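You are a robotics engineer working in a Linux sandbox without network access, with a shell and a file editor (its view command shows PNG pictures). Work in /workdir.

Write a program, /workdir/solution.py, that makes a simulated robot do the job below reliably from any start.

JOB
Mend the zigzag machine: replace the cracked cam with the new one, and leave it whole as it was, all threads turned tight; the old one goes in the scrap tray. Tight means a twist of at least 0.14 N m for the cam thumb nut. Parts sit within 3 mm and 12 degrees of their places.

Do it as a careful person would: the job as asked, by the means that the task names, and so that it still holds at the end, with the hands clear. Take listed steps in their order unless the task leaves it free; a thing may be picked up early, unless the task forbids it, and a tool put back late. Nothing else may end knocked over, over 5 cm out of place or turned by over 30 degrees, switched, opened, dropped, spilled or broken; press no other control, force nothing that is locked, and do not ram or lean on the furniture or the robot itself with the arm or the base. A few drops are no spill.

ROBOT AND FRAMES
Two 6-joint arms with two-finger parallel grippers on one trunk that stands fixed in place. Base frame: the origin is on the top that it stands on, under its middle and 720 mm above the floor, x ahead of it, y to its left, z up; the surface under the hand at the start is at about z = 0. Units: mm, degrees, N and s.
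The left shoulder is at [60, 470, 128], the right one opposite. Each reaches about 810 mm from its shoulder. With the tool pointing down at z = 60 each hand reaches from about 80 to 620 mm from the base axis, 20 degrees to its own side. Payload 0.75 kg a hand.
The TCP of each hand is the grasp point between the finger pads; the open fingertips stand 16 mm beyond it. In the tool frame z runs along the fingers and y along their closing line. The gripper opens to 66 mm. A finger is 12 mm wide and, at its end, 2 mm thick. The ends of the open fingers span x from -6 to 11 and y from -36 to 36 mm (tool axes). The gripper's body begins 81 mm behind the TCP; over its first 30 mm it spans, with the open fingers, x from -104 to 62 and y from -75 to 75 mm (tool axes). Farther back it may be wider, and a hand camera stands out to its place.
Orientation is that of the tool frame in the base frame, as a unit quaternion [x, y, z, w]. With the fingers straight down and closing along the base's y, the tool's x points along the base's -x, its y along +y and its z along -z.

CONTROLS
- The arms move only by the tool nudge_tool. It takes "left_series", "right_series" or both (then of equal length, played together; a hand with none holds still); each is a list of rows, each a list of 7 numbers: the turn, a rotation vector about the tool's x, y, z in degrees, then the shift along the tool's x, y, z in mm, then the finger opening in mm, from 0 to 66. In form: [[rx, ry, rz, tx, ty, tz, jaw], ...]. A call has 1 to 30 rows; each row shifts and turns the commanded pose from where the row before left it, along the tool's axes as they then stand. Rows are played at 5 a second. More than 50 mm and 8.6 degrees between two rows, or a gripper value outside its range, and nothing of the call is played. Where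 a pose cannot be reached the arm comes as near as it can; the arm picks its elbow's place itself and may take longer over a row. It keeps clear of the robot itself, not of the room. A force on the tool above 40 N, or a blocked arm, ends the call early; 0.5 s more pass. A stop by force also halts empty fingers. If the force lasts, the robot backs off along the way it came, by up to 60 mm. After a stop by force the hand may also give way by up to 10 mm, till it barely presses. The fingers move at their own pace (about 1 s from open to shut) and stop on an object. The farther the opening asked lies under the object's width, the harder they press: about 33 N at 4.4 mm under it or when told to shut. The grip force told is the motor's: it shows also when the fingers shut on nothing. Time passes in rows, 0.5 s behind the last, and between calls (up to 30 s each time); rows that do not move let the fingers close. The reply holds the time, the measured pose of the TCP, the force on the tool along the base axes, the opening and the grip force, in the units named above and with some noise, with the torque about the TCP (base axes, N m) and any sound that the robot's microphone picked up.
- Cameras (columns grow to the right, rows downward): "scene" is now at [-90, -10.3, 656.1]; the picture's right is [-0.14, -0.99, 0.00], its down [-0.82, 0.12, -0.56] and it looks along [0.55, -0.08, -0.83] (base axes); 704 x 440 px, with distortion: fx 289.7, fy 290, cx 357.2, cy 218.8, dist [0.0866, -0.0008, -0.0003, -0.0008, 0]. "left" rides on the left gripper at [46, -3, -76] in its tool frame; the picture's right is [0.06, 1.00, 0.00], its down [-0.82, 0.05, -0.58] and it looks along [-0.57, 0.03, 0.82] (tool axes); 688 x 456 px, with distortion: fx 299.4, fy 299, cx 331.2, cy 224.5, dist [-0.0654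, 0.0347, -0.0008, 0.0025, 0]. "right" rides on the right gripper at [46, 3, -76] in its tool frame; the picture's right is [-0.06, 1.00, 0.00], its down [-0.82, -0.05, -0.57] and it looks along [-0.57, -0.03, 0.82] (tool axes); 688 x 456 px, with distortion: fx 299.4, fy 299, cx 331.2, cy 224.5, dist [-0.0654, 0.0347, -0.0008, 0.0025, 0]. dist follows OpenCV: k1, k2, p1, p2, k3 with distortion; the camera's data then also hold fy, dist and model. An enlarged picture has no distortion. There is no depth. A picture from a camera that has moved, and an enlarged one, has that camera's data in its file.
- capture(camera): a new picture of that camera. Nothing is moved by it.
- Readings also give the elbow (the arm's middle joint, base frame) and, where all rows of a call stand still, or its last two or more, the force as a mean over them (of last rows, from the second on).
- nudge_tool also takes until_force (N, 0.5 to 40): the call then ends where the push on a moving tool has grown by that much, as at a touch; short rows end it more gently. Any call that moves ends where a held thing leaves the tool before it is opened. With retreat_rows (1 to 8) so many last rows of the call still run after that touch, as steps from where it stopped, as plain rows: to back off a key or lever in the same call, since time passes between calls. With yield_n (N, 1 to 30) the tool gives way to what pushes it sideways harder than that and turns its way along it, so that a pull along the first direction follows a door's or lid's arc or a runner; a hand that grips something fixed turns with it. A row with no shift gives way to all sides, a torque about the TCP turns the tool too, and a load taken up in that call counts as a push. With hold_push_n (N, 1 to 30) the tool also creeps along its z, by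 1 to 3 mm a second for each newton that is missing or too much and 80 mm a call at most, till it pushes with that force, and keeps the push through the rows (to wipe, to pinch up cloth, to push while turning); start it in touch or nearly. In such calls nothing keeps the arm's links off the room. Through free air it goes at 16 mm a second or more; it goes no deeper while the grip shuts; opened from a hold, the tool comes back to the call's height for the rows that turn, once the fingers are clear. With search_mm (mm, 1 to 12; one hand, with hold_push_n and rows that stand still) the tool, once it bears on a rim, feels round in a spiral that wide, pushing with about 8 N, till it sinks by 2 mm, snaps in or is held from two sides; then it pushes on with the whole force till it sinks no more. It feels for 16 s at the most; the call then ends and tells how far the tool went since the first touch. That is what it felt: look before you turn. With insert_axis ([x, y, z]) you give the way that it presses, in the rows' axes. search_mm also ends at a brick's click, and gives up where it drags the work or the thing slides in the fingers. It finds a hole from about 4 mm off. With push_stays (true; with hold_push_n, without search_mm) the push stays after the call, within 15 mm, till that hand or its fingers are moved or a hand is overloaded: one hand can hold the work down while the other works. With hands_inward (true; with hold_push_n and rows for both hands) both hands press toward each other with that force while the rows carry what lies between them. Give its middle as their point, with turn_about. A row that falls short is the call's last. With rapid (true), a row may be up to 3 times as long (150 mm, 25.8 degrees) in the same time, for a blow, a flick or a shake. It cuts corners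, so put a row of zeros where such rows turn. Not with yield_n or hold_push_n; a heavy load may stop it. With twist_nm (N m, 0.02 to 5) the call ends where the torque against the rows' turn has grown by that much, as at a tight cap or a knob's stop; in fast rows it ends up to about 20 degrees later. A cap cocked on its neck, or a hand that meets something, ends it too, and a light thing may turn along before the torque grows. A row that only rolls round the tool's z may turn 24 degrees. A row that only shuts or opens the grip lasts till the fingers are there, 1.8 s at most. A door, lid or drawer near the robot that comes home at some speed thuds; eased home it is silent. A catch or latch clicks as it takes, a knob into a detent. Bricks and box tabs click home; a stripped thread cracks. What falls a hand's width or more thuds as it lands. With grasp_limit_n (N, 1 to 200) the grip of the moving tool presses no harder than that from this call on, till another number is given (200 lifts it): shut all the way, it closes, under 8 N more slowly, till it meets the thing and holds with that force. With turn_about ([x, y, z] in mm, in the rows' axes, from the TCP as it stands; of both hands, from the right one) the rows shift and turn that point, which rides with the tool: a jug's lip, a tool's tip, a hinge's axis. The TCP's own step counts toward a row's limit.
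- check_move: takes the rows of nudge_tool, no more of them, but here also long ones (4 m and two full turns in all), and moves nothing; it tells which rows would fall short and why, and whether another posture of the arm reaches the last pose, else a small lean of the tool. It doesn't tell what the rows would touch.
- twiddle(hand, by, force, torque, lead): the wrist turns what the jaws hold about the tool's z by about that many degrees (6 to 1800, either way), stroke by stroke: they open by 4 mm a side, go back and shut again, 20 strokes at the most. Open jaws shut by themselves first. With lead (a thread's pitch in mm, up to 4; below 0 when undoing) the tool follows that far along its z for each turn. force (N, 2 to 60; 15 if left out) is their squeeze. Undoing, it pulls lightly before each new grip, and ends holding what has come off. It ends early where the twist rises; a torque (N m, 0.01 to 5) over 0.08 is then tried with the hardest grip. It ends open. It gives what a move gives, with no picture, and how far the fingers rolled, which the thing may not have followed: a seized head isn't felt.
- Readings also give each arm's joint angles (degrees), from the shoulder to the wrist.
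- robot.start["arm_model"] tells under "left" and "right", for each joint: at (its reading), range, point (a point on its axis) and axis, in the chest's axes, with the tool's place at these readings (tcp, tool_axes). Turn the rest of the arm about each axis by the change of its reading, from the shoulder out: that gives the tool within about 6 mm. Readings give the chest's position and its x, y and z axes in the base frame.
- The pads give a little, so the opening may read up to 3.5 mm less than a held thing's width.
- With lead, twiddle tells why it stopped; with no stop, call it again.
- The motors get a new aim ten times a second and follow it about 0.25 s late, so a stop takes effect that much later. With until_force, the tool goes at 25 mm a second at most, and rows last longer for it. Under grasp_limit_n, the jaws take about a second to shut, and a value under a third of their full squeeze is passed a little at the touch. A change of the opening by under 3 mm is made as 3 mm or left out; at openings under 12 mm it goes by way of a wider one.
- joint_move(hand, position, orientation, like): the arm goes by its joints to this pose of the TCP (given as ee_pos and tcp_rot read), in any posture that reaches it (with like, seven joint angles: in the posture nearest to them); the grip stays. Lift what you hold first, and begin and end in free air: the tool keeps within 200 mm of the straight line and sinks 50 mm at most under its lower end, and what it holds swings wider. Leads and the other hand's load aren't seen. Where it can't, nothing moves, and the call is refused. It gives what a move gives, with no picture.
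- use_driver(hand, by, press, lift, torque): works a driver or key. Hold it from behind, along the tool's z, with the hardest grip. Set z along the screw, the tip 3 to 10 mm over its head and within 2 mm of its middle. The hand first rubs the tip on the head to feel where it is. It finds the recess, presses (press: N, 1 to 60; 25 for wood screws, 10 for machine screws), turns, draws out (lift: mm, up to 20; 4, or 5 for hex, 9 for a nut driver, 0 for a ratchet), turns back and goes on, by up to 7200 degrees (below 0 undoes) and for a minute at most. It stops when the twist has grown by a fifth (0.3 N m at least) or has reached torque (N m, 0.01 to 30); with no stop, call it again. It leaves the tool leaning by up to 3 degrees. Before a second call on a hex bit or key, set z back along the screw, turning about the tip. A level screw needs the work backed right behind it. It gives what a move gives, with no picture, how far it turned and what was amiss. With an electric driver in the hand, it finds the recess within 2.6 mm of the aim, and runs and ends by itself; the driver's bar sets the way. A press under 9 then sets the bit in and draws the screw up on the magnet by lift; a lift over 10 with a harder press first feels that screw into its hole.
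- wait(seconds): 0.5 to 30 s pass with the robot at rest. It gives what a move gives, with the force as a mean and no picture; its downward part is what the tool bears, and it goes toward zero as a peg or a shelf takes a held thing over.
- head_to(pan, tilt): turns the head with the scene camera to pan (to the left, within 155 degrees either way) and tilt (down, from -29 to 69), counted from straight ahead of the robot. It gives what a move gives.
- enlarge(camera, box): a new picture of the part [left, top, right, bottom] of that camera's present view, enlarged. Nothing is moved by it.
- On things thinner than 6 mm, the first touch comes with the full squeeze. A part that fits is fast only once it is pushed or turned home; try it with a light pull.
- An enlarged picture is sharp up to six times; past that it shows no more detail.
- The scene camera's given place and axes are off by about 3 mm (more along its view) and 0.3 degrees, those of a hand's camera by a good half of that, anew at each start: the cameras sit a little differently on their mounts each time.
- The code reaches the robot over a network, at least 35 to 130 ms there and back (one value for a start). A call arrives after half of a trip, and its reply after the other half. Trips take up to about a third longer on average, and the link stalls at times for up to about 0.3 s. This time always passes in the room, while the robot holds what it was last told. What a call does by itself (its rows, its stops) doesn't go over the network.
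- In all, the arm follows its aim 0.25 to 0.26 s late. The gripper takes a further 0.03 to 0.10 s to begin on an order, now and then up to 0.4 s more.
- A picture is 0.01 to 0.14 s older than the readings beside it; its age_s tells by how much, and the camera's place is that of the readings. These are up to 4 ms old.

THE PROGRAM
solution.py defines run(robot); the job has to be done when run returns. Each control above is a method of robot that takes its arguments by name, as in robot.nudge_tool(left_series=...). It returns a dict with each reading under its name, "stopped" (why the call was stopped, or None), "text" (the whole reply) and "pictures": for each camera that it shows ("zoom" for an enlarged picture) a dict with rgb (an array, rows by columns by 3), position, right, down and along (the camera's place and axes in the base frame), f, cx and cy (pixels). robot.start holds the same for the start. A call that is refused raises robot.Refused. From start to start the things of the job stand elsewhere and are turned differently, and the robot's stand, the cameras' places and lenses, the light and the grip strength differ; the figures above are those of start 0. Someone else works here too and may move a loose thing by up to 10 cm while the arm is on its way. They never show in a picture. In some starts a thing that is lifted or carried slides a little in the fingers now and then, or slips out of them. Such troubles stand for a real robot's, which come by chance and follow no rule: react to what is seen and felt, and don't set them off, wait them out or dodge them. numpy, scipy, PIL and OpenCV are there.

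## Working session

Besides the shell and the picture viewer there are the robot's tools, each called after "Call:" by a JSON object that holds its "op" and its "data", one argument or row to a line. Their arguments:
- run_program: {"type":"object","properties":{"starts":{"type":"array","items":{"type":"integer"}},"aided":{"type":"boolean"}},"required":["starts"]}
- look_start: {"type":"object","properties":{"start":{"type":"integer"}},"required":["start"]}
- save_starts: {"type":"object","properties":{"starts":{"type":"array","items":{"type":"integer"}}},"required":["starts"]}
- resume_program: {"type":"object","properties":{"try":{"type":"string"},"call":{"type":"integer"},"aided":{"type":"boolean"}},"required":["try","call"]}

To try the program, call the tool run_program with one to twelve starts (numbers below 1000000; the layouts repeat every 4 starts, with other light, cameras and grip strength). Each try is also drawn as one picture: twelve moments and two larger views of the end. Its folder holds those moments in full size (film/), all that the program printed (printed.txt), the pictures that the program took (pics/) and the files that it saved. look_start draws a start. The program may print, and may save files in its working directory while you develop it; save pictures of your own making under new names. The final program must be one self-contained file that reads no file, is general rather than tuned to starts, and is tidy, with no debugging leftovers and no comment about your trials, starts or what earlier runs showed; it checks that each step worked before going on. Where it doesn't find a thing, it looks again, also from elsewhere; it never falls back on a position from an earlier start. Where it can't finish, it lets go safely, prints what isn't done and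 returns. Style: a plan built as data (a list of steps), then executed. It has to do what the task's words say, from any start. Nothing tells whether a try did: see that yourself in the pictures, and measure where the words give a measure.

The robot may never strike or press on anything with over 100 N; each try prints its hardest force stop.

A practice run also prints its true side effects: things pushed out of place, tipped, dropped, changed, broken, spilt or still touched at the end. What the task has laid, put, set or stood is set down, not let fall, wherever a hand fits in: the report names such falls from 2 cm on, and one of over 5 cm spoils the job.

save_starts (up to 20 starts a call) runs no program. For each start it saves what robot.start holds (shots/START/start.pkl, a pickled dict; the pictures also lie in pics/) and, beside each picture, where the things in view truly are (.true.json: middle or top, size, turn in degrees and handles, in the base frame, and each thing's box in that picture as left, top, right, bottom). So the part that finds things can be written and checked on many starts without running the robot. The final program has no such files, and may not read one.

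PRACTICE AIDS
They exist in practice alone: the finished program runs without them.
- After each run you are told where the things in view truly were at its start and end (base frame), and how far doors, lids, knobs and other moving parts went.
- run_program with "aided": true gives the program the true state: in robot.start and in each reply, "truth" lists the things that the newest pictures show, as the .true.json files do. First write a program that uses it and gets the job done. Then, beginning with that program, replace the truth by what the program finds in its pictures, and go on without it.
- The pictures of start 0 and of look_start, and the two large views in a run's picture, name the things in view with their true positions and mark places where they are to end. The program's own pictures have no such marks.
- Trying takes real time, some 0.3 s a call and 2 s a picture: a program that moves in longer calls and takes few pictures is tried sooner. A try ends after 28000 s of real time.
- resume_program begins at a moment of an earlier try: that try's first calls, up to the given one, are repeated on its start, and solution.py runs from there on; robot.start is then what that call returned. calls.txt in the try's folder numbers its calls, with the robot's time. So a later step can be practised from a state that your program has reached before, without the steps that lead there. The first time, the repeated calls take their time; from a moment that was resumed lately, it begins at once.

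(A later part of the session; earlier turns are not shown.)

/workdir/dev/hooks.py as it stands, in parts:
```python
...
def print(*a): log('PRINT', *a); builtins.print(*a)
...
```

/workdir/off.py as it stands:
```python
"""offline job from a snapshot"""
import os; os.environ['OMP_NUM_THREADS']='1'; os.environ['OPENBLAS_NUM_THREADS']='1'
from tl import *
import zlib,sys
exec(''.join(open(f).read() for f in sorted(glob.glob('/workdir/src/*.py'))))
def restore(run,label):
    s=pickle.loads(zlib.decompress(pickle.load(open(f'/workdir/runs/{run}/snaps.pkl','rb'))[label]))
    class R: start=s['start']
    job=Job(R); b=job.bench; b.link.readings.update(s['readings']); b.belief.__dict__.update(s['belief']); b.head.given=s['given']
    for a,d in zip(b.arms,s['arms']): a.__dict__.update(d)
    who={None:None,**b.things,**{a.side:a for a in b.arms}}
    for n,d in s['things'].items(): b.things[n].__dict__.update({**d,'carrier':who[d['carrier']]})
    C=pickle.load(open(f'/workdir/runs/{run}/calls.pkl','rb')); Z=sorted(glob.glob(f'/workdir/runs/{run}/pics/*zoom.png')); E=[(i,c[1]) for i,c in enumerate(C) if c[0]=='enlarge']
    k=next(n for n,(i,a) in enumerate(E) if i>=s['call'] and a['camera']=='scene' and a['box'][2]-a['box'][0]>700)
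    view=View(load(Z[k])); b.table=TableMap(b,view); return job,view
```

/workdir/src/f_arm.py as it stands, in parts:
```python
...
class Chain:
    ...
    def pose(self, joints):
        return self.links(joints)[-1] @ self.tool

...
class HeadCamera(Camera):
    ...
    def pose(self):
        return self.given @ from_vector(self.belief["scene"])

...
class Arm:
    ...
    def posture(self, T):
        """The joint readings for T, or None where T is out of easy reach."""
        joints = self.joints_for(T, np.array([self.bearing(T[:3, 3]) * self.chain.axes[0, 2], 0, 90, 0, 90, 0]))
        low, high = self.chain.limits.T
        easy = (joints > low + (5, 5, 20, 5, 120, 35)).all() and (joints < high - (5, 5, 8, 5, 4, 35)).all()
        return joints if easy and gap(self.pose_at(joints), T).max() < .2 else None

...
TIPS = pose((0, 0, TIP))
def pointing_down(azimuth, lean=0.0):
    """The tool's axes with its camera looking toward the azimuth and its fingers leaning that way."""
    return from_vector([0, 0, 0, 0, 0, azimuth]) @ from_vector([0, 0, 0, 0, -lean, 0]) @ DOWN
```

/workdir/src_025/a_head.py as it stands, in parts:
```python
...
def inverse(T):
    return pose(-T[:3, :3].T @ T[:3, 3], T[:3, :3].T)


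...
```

View /tmp/s.png

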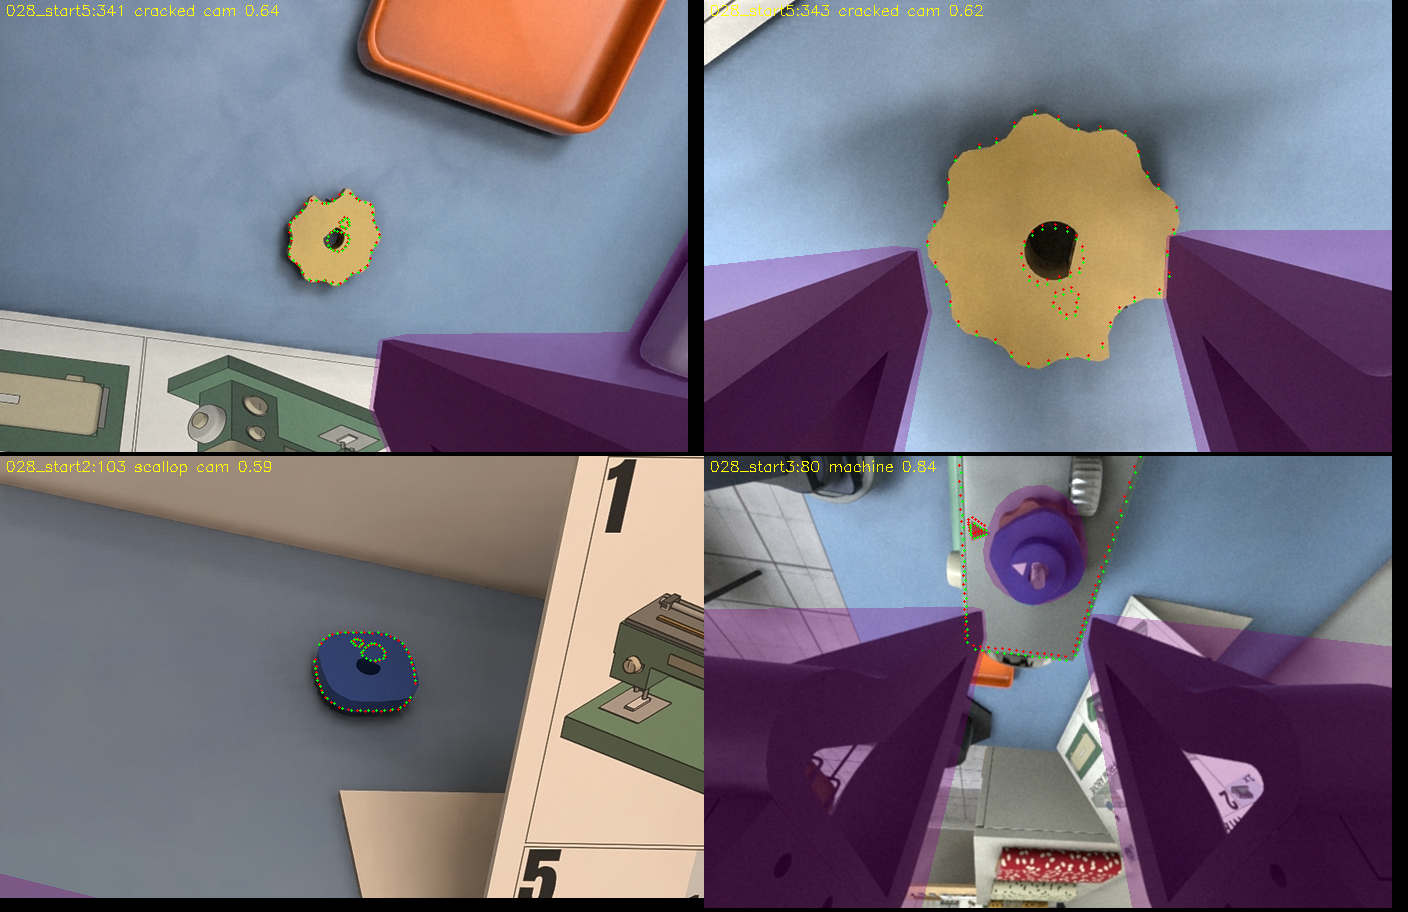

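```bash
cd /workdir && cat > /tmp/ho.py <<'E'
import sys; sys.path.insert(0,'/workdir')
from off import *
job,view=restore('027_start36','5'); b=job.bench; A=b.arms[0]
for P in ((270,0,380),(270,0,450),(330,0,450),(220,0,480)):
    print(P)
    for t in (50,60,70,80,90,100,110):
        T=pose(P)@pointing_down(-90,t)@inverse(TIPS); q=A.posture(T); print('   tool',t,'from vertical', None if q is None else q.round())
E
python3 /tmp/ho.py
```

```text
(270, 0, 380)
   tool 50 from vertical [ 58.   5.  66.  22.  67. -35.]
   tool 60 from vertical [ 56.   0.  79.  33.  54. -46.]
   tool 70 from vertical [ 55.  -3.  89.  49.  44. -61.]
   tool 80 from vertical [ 54.  -5.  98.  71.  39. -82.]
   tool 90 from vertical [  53.   -5.  105.   96.   40. -106.]
   tool 100 from vertical [  54.   -3.  110.  116.   46. -125.]
   tool 110 from vertical [  55.    1.  113.  131.   56. -138.]
(270, 0, 450)
   tool 50 from vertical [ 58.  16.  36.  20.  84. -26.]
   tool 60 from vertical [ 56.   5.  58.  28.  66. -35.]
   tool 70 from vertical [ 55.  -1.  72.  40.  53. -46.]
   tool 80 from vertical [ 54.  -4.  84.  57.  43. -63.]
   tool 90 from vertical [ 53.  -5.  92.  79.  39. -85.]
   tool 100 from vertical [  54.   -5.   99.  104.   40. -108.]
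   tool 110 from vertical [  55.   -3.  104.  123.   47. -126.]
(330, 0, 450)
   tool 50 from vertical None
   tool 60 from vertical [ 49.  15.  44.  32.  73. -38.]
   tool 70 from vertical [ 47.   8.  62.  44.  60. -50.]
   tool 80 from vertical [ 46.   4.  74.  60.  50. -65.]
   tool 90 from vertical [ 46.   2.  83.  79.  46. -84.]
   tool 100 from vertical [  46.    3.   90.  100.   47. -103.]
   tool 110 from vertical [  47.    5.   95.  117.   52. -119.]
(220, 0, 480)
   tool 50 from vertical [ 65.  17.  26.  14.  90. -18.]
   tool 60 from vertical [ 63.   3.  54.  21.  69. -26.]
   tool 70 from vertical [ 62.  -4.  70.  30.  53. -35.]
   tool 80 from vertical [ 61.  -8.  82.  46.  40. -50.]
   tool 90 from vertical [ 61. -10.  92.  69.  32. -73.]
   tool 100 from vertical [  61.  -10.   99.  100.   32. -103.]
   tool 110 from vertical [  62.   -9.  104.  125.   38. -127.]
```

```bash
cd /workdir && ls && wc -l src/*.py && rm -rf src_029 && cp -r src src_029 && cat src/a_head.py src/b_shapes.py src/c_models.py
```

```text
__pycache__
an1.py
an2.py
an3.py
an4.py
ba.py
ba0.pkl
ba2.py
cb.py
cb2.py
cb3.py
cb4.py
cb5.py
db.py
dev
ed.py
fb.py
log.txt
mk.py
mk.sh
mont.py
off.py
pert.py
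pics
reach.py
refit.py
runs
rv.py
shots
show.py
slips.py
solution.py
src
src_025
start0
summ.py
tl.py
tw.py
vt.py
   81 src/a_head.py
   72 src/b_shapes.py
   66 src/c_models.py
  174 src/d_vision.py
   76 src/e_belief.py
  300 src/f_arm.py
  210 src/g_bench.py
  219 src/h_hands.py
  348 src/i_job.py
 1546 total
"""Mend the zigzag machine: swap the cracked cam for the new one and close the machine again.

Lengths are in mm and angles in degrees. A pose is a 4 x 4 matrix; a thing's origin is the middle of
its foot, with z up. The arms' readings are some degrees off, so every picture of a known shape is
also used to calibrate the camera and the arm that took it.
"""
from collections import namedtuple

import cv2
import numpy as np
from scipy import ndimage
from scipy.spatial.transform import Rotation


# ---------------------------------------------------------------------------- poses

def pose(place=(0, 0, 0), axes=None):
    T = np.eye(4)
    T[:3, 3] = place
    if axes is not None:
        T[:3, :3] = axes
    return T


def from_vector(x):
    """The pose with shift x[:3] and rotation vector x[3:]."""
    return pose(x[:3], cv2.Rodrigues(np.radians(np.array(x[3:], float)))[0])


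def to_vector(T):
    return np.r_[T[:3, 3], Rotation.from_matrix(T[:3, :3]).as_rotvec(degrees=True)]


def inverse(T):
    return pose(-T[:3, :3].T @ T[:3, 3], T[:3, :3].T)


def transform(T, points):
    return np.asarray(points, float) @ T[:3, :3].T + T[:3, 3]


def upright(x, y, z=0.0, yaw=0.0):
    return from_vector([x, y, z, 0, 0, yaw])


def between(A, B, share):
    """The pose that lies this share of the straight way from A to B."""
    return A @ from_vector(share * to_vector(inverse(A) @ B))


def gap(A, B):
    """How far apart two poses are, in mm and in degrees."""
    return np.linalg.norm(to_vector(inverse(A) @ B).reshape(2, 3), axis=1)


def shifted(T, x=0.0, y=0.0, z=0.0):
    """T moved along the base's axes."""
    return pose((x, y, z)) @ T


def yaw_of(T):
    return np.degrees(np.arctan2(T[1, 0] - T[0, 1], T[0, 0] + T[1, 1]))


def tilt_of(T):
    return np.degrees(np.arccos(np.clip(T[2, 2], -1, 1)))


def wrapped(angle):
    return (angle + 180) % 360 - 180


def unit(v):
    return v / np.linalg.norm(v, axis=-1, keepdims=True)


def derivative(function, x, step=0.01):
    """How the pose function(x) shifts and turns, in its own axes, with each element of x."""
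    back = inverse(function(x))
    return np.array([to_vector(back @ function(x + step * e)) for e in np.eye(len(x))]).T / step


# ---------------------------------------------------------------------------- shapes

# Weights of red, green and blue that are larger just inside an edge than just outside it.
BRIGHT, DARK = (.33, .34, .33), (-.33, -.34, -.33)
NOT_BLUE, CREAM = (1.5, -.9, -.6), (1, 0, -.6)
RED, ORANGE, YELLOW, BLUE = (1, -.6, -.4), (1, -.7, 0), (.7, .2, -1), (-.7, -.7, .8)


def box(x0, x1, y0, y1):
    return np.array([[x0, y0], [x1, y0], [x1, y1], [x0, y1]], float)


def ring(radii, corners):
    """A polygon whose corners take these radii in turn."""
    angle = (np.arange(corners) + .5) * 2 * np.pi / corners
    return np.resize(radii, corners)[:, None] * np.c_[np.cos(angle), np.sin(angle)]


def pointer(base, tip, half_width):
    corners = np.array([[base, -half_width], [tip, 0], [base, half_width]], float)
    return corners if tip > base else corners[::-1]


def solid(outline, z0, z1):
    return np.vstack([np.c_[outline, np.full(len(outline), float(z))] for z in (z0, z1)])


class Edges:
    """Sample points round an upright prism whose outline runs anticlockwise.

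    counts: points for each side. depth: how far inside and outside an edge its colours hold.
    lenience: how much an edge counts whose colours go against the cue. rounding: of the top and bottom edges.
    """

    def __init__(self, outline, z0, z1, cue, depth, counts=(1,), lenience=0.0, rounding=(0, 0), margin=0.0,
                 weight=1.0, far_only=False):
        points, along = [], []
        for i, (a, b) in enumerate(zip(outline, np.roll(outline, -1, 0))):
            n, way = counts[i % len(counts)], unit(b - a)
            a, b = a + margin * way, b - margin * way
            points += [a + (b - a) * (k + .5) / n for k in range(n)]
            along += [way] * n
        self.points, self.along = np.c_[points, np.zeros(len(points))], np.c_[along, np.zeros(len(points))]
        self.out = np.cross(self.along, [0, 0, 1])
        self.z0, self.z1, self.cue, self.depth, self.lenience = z0, z1, cue, depth, lenience
        self.rounding, self.weight, self.far_only = rounding, weight, far_only

    def seen_from(self, eye):
        """The points of the outline as it shows from there, and which of them are to be used."""
        facing = ((eye - self.points) * self.out).sum(1, keepdims=True) > 0
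        radius = np.where(facing, self.rounding[1], self.rounding[0])
        core = self.points - radius * self.out + np.where(facing, self.z0 + radius, self.z1 - radius) * [0, 0, 1]
        across = unit(np.cross(self.along, eye - core))
        across *= np.sign((across * self.out).sum(1, keepdims=True))
        return core + radius * across, ~(facing[:, 0] & self.far_only)


class Lines:
    """Sample points on straight edges, each given as (start, end, outward direction)."""

    def __init__(self, lines, cue, depth, count):
        share = (np.arange(count)[:, None] + .5) / count
        lines = np.array(lines, float)
        self.points = np.vstack([a + (b - a) * share for a, b, _ in lines])
        self.along = np.repeat(unit(lines[:, 1] - lines[:, 0]), count, 0)
        self.out = np.repeat(lines[:, 2], count, 0)
        self.cue, self.depth, self.weight, self.lenience = cue, depth, 1.0, 0.0

    def seen_from(self, eye):
        return self.points, np.ones(len(self.points), bool)


# ---------------------------------------------------------------------------- the things of the job

# The machine's origin lies on the table under the cam spindle; its x points away from its knobs.
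DECK_TOP, SPINDLE_TOP, THREAD_START, STUD_TOP = 197.0, 231.5, 239.0, 243.0
CAM_HEIGHT, NUT_HEIGHT, TRAY_FLOOR, PITCH = 16.0, 12.0, 4.0, 1.0
SEATS = {"cover": upright(0, 52.5, 190), "nut": upright(0, 0, 233), "scallop cam": upright(0, 0, 217),
         "cracked cam": upright(0, 0, 201), "new cam": upright(0, 0, 201)}
MACHINE_BOXES = [((-65, -125, 0), (50, 200, 213)), ((-85, -125, 0), (85, 225, 45))]
SHAFT_BLOCKS = solid(box(8, 32, 62, 182), DECK_TOP, 213)

DECK = [Edges(box(-40.4, 40.4, -85.4, 190.6), 190, DECK_TOP, NOT_BLUE, 8, (14, 44), rounding=(1.5, 0), margin=3, weight=.6,
              far_only=True),
        Edges(box(-17.8, -12.6, 40.6, 154.7), DECK_TOP, 201, YELLOW, 2, (3, 16), rounding=(.8, 0), margin=.7),
        Edges(pointer(-36.2, -26.1, 4.9), DECK_TOP, DECK_TOP, RED, 2, (5,), margin=1.5)]
COVER = [Edges(box(-45, 45, -142, 142), 0, 62.8, CREAM, 12, (8, 36), rounding=(12.4, 0), margin=16),
         Edges(box(-6.4, 6.4, -39.1, 39.1), 77.6, 80, DARK, 4, (3, 10), rounding=(1, 0), margin=2.5, weight=.5)]
NUT = [Edges(ring(10.1, 28), NUT_HEIGHT, NUT_HEIGHT, NOT_BLUE, 2, lenience=.6),
       Edges(ring(3.45, 16), NUT_HEIGHT, NUT_HEIGHT, DARK, 1.2, lenience=.6)]
TRAY = [Edges(box(-50, 50, -60, 60), 24, 24, ORANGE, 8, (18, 22), margin=12)]


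def cam_shape(radii, cue, mark_cue):
    """A cam's mark and the flat of its bore lie toward -x."""
    bore = np.maximum(ring(5.41, 16), [-3.62, -9])
    return [Edges(ring(radii, 36), 0, 7.1, cue, 3, lenience=.4),
            Edges(bore, CAM_HEIGHT, CAM_HEIGHT, DARK, 1.5, lenience=.3, weight=.7),
            Edges(pointer(-6.1, -11.9, 3.1), CAM_HEIGHT, CAM_HEIGHT, mark_cue, 1, (3,), margin=1)]


ZIGZAG = [20.85, 20.85, 23, 23]
NEW_CAM = cam_shape(ZIGZAG, BRIGHT, RED)
CRACKED_CAM = cam_shape((5 * ZIGZAG)[:19] + [18.6, 17.3, 16.3, 19.6, 23] + 3 * ZIGZAG, YELLOW, (.3, -1, .2))
SCALLOP_CAM = cam_shape([23, 23, 21.2, 21, 20.5, 21, 21.2, 23, 23], BLUE, BRIGHT)
CAM_BODY = [solid(ring(23.3, 18), 0, 7), solid(ring(13.3, 12), 7, CAM_HEIGHT)]


# The gripper, in the tool's axes.
TIP, PAD_MIDDLE = 16.9, 3.2
HAND_POINTS = np.array([(x, side * y, z) for side in (-1, 1) for x, y, z in (
    (20, 75, -81), (-20, 75, -81), (0, 60, -45), (62, 25, -81), (62, 25, -130), (-60, 35, -81), (-104, 25, -81),
    (-140, 25, -100), (-140, 25, -150), (35, 35, -200), (-35, 35, -200))], float)


# How a thing is held: the fingertips' height over its foot, its width there, the opening on the way to it,
# where along the tool's x it lies, and the tool's possible headings (from the thing's own) and leans.
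Grip = namedtuple("Grip", "height width opening ahead headings leans")
ALL_ROUND = range(-180, 180, 15)
COVER_GRIP = Grip(65, 13.6, 44, PAD_MIDDLE, (-90, 90), (10, 0, 20, 30))
CAM_GRIP = Grip(8.8, 24.5, 37, PAD_MIDDLE, ALL_ROUND, (12, 0, 24, -12, -24))
NUT_GRIP = Grip(2.5, 20.4, 34, PAD_MIDDLE, ALL_ROUND, (0, 12, 24, -12, -24))


def finger_edges(opening):
    lines = []
    for side in (-1, 1):
        y = side * opening / 2
        lines += [((-.5, y, 16.95), (7, y, 16.85), (0, 0, 1)), ((-2.23, y, 13), (-8.64, y, -25), (-1, 0, 0)),
                  ((8.65, y + 5.5 * side, 13), (14.38, y + 23 * side, -20), (1, 0, 0))]
    return [Lines(lines, DARK, 3, 12)]


def finger_bodies(opening):
    corners = np.array([(-2, 0, 17), (8, 0, 17), (8.5, 3.5, 17), (16, 30, -30), (25, 70, -35), (-14, 0, -60), (-14, 70, -60)])
    return [(corners + [0, opening / 2, 0]) * [1, side, 1] for side in (-1, 1)]
```

```bash
cd /workdir && cat src/d_vision.py src/e_belief.py
```

```text
# ---------------------------------------------------------------------------- fitting shapes to pictures

class View:
    """An undistorted picture; points are given in the camera's axes."""

    def __init__(self, picture):
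        self.rgb = picture["rgb"].astype(np.float32)
        self.soft = cv2.GaussianBlur(self.rgb, (0, 0), 1.5)
        self.f, self.centre = picture["f"], np.array([picture["cx"], picture["cy"]])
        self.given = camera_pose(picture)
        self.hidden = np.zeros(self.rgb.shape[:2], np.uint8)

    def pixels(self, points):
        return self.f * points[..., :2] / np.maximum(points[..., 2:], 1) + self.centre

    def ray(self, pixel):
        return np.r_[(pixel - self.centre) / self.f, 1]

    def hide(self, points, border=2.0):
        """Marks the convex hull of these points as hidden."""
        ahead = points[:, 2] > 30
        if ahead.any():
            a, b = points[ahead, None], points[None, ~ahead]
            cuts = a + (b - a) * (a[..., 2:] - 30) / (a[..., 2:] - b[..., 2:])
            pixels = self.pixels(np.vstack([points[ahead], cuts.reshape(-1, 3)]))
            hull = cv2.convexHull(pixels.astype(np.int32))
            cv2.fillConvexPoly(self.hidden, hull, 1)
            cv2.polylines(self.hidden, [hull], True, 1, int(2 * border) + 1)

    def shows(self, pixels):
        height, width = self.hidden.shape
        u, v = np.moveaxis(np.round(pixels).astype(int), -1, 0)
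        inside = (u > 3) & (u < width - 4) & (v > 3) & (v < height - 4)
        return inside & (self.hidden[np.clip(v, 0, height - 1), np.clip(u, 0, width - 1)] == 0)


def camera_pose(picture):
    axes = np.array([picture[k] for k in ("right", "down", "along")], float).T
    return pose(picture["position"], Rotation.from_matrix(axes).as_matrix())


def colours(image, pixels):
    pixels = pixels.astype(np.float32)
    return cv2.remap(image, pixels[..., 0], pixels[..., 1], cv2.INTER_LINEAR, borderMode=cv2.BORDER_REPLICATE)


def strength(change, cue, lenience):
    """How much a change of colour speaks for an edge."""
    agreement = (change * cue).sum(-1)
    return np.where(lenience > 0, np.maximum(agreement, lenience * np.linalg.norm(change, axis=-1)), agreement)


class Samples:
    """The edge points of a shape that face a camera, given the shape's pose in the camera's axes."""

    def __init__(self, shape, T):
        eye, rows = inverse(T)[:3, 3], []
        for number, edges in enumerate(shape):
            points, shown = edges.seen_from(eye)
            same = np.tile([*edges.cue, edges.depth, edges.weight, edges.lenience, number], (len(points), 1))
            rows.append(np.c_[points, edges.along, edges.out, same, np.arange(len(points))][shown])
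        table = np.vstack(rows)
        self.points, self.along, self.out, self.cue = (table[:, k:k + 3] for k in (0, 3, 6, 9))
        self.depth, self.weight, self.lenience = table[:, 12:15].T
        self.group, self.number = table[:, 15].astype(int), table[:, 16].astype(int)


def contrast_score(view, samples, poses, spread):
    """For each pose, how well the colours on the two sides of the edges agree with the shape."""
    step = spread * samples.depth[:, None] * samples.out
    sides = [view.pixels(np.einsum("kij,nj->kni", poses[:, :3, :3], samples.points + sign * step) + poses[:, None, :3, 3])
             for sign in (-1, 1)]
    inner, outer = (colours(view.soft, side) for side in sides)
    contrast = strength(inner - outer, samples.cue, samples.lenience) / (15 + (inner + outer).mean(-1) / 2)
    return (np.clip(contrast / .3, -.5, 1) * view.shows(sides[0]) * view.shows(sides[1])) @ samples.weight


def rough_pose(view, shape, T, covariance, random, count=1200):
    """Cross-entropy search round T; gives the best step in the shape's own axes."""
    samples, weights = Samples(shape, T), np.linalg.inv(covariance)
    mean, scatter = np.zeros(6), 1.5 * covariance
    for spread in (1, 1, 1, .8, .7, .5, .4):
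        steps = mean + random.standard_normal((count, 6)) @ np.linalg.cholesky(scatter).T
        poses = np.tile(np.eye(4), (count, 1, 1))
        poses[:, :3, :3], poses[:, :3, 3] = Rotation.from_rotvec(steps[:, 3:], degrees=True).as_matrix(), steps[:, :3]
        score = sum(contrast_score(view, samples, T @ poses, k * spread) for k in (1, .4)) - .3 * ((steps @ weights) * steps).sum(1)
        best = steps[np.argsort(-score)[:40]]
        mean, scatter = best[:15].mean(0), 1.3 * np.cov(best.T) + .1 * scatter
    return mean


def nearest_edges(view, samples, T, reach):
    """Searches across each edge point: which show, which were found, and the offsets and normals."""
    at = view.pixels(transform(T, samples.points))
    along = unit(view.pixels(transform(T, samples.points + .1 * samples.along)) - at + 1e-9)
    normal = along[:, ::-1] * [1, -1]
    outward = view.pixels(transform(T, samples.points + .1 * samples.out)) - at
    normal *= np.where((outward * normal).sum(1) < 0, -1, 1)[:, None]
    offsets = np.arange(-reach - 3, reach + 3.1, .5)
    line = at[:, None] + normal[:, None] * offsets[:, None]
    profile = np.mean([colours(view.rgb, line + k * along[:, None]) for k in (-1, 0, 1)], 0)
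    slope = strength(-2 * ndimage.gaussian_filter1d(profile, 1.8, axis=1, order=1), samples.cue[:, None], samples.lenience[:, None])
    peak = (slope >= np.roll(slope, 1, 1)) & (slope > np.roll(slope, -1, 1)) & (abs(offsets) <= reach)
    merit = peak * slope * np.exp(-.5 * (offsets / (.8 * reach)) ** 2)
    row, k = np.arange(len(at)), np.clip(merit.argmax(1), 1, len(offsets) - 2)
    a, b, c = slope[row, k - 1], slope[row, k], slope[row, k + 1]
    offset = offsets[k] + np.clip(.25 * (a - c) / np.minimum(a - 2 * b + c, -1e-6), -.5, .5)
    shown = view.shows(at + 2 * normal) & view.shows(at - 2 * normal) & (transform(T, samples.points)[:, 2] > 20)
    return shown, shown & peak[row, k] & (b > .8 + .015 * profile.mean((1, 2))), offset, normal


class Fit:
    """A shape's pose in the camera's axes, refined from a guess with a given covariance.

    step leads from the guess to the pose; information is what the picture alone tells of it;
    support is the share of the edge points in sight that lie on an edge.
    """

    def __init__(self, view, shape, guess, covariance, step):
        weights = np.linalg.inv(covariance)
        for reach in (9, 6, 4, 3, 3, 2.5):
            T = guess @ from_vector(step)
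            samples = Samples(shape, T)
            shown, found, offset, normal = nearest_edges(view, samples, T, reach)
            X = transform(T, samples.points)
            pull = (view.f / X[:, 2:] * np.c_[normal, -(normal * X[:, :2]).sum(1) / X[:, 2]]) @ T[:3, :3]
            J = np.c_[pull, np.radians(np.cross(samples.points, pull))]
            change = np.zeros(6)
            for _ in range(6):
                trust = found * samples.weight / (1 + ((offset - J @ change) / (reach / 3)) ** 2) ** 2
                self.information = J.T @ (J * trust[:, None])
                change = np.linalg.solve(self.information + weights, J.T @ (trust * offset) - weights @ step)
            step = to_vector(from_vector(step) @ from_vector(change))
        close = found & (abs(offset - J @ change) < 1.5)
        self.step, self.pose = step, guess @ from_vector(step)
        self.count = close.sum()
        self.support = (close @ samples.weight) / max(shown @ samples.weight, 1)
        self.shares = [close[samples.group == k].sum() / max(shown[samples.group == k].sum(), 1) for k in range(len(shape))]
        self.merit = close @ samples.weight - .5 * step @ weights @ step
        self.good = self.support > .55 and self.count >= 14 and step @ weights @ step < 40


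def fit_shape(view, shape, guess, covariance):
    """The best fit from the guess itself and, where that is loose or fits badly, from searches round it."""
    random = np.random.default_rng(0)
    fits = [Fit(view, shape, guess, covariance, np.zeros(6))]
    loose = view.f * np.sqrt(np.trace(covariance[:3, :3])) / np.linalg.norm(guess[:3, 3]) > 6
    for attempt in range(3):
        if max(fit.support for fit in fits) < .75 or (loose and attempt == 0):
            fits.append(Fit(view, shape, guess, covariance, rough_pose(view, shape, guess, covariance, random)))
    return max(fits, key=lambda fit: fit.merit)


def best_places(view, shape, camera, places, apart, count):
    """Of these upright poses (x, y, z, yaw), the few separate ones at which the shape suits the picture best."""
    poses = np.tile(np.eye(4), (len(places), 1, 1))
    poses[:, :3, 3], poses[:, :3, :3] = places[:, :3], Rotation.from_euler("z", places[:, 3:], degrees=True).as_matrix()
    poses, scores = inverse(camera) @ poses, np.zeros(len(places))
    patch = np.unique(places // (150, 150, 1, 20), axis=0, return_inverse=True)[1].ravel()
    for members in (np.flatnonzero(patch == k) for k in range(patch.max() + 1)):
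        samples = Samples(shape, poses[members[len(members) // 2]])
        samples.lenience[:] = 0
        scores[members] = contrast_score(view, samples, poses[members], 1) / samples.weight.sum()
    best = []
    while len(best) < count and scores.max() > .15:
        best.append(places[scores.argmax()])
        scores[np.linalg.norm(places[:, :2] - best[-1][:2], axis=1) < apart] = 0
    return best


def grid(*axes):
    return np.stack(np.meshgrid(*axes, indexing="ij"), -1).reshape(-1, len(axes)).astype(float)


# ---------------------------------------------------------------------------- what the robot believes

class Belief:
    """One Kalman filter over named blocks of corrections: to the cameras, the arms and the things."""

    def __init__(self):
        self.span, self.x, self.P = {}, np.zeros(0), np.zeros((0, 0))

    def __getitem__(self, name):
        return self.x[self.span[name]]

    def forget(self, name, sigma, keep=0.0):
        """Lets a block fall back to zero with this spread, wholly or in part."""
        if name not in self.span:
            self.span[name] = slice(len(self.x), len(self.x) + len(sigma))
            self.x, self.P = np.pad(self.x, (0, len(sigma))), np.pad(self.P, (0, len(sigma)))
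        block = self.span[name]
        self.x[block] *= keep
        self.P[block] *= keep
        self.P[:, block] *= keep
        self.loosen(name, np.sqrt(1 - keep ** 2) * np.array(sigma))

    def loosen(self, name, sigma):
        self.P[self.span[name], self.span[name]] += np.diag(np.square(sigma))

    def spread(self, measure):
        """The derivative of the pose measure() by the corrections, and that pose's covariance."""
        now = self.x

        def trial(x):
            self.x = x
            return measure()

        J = derivative(trial, now)
        self.x = now
        return J, J @ self.P @ J.T + .1 ** 2 * np.eye(6)

    def learn(self, measure, fit):
        """Takes in a fit that began at measure() with the covariance of spread(measure)."""
        before = self.x
        for _ in range(3):
            J, S = self.spread(measure)
            miss = to_vector(inverse(measure()) @ fit.pose) + J @ (self.x - before)
            self.x = before + self.P @ J.T @ np.linalg.solve(S, miss)
        gain = fit.information @ np.linalg.inv(np.eye(6) + S @ fit.information)
        self.P = self.P - self.P @ J.T @ gain @ J @ self.P
        self.P = (self.P + self.P.T) / 2


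class Thing:
    """A thing that stands on the table (no carrier), sits on another thing or is held by an arm."""

    def __init__(self, belief, name, shape, body, grip=None):
        self.belief, self.name, self.shape, self.body, self.grip = belief, name, shape, body, grip
        self.carrier, self.anchor, self.last_seen = None, None, None
        self.height = max(part[:, 2].max() for part in body)

    def put(self, carrier, anchor, sigma):
        self.carrier, self.anchor = carrier, anchor
        self.belief.forget(self.name, sigma)

    def lose(self):
        if self.anchor is not None:
            self.last_seen = self.top()
        self.carrier, self.anchor = None, None

    def local(self):
        return self.anchor @ from_vector(self.belief[self.name])

    def pose(self):
        return self.carrier.pose() @ self.local() if self.carrier else self.local()

    def top(self):
        return transform(self.pose(), [0, 0, self.height])
```

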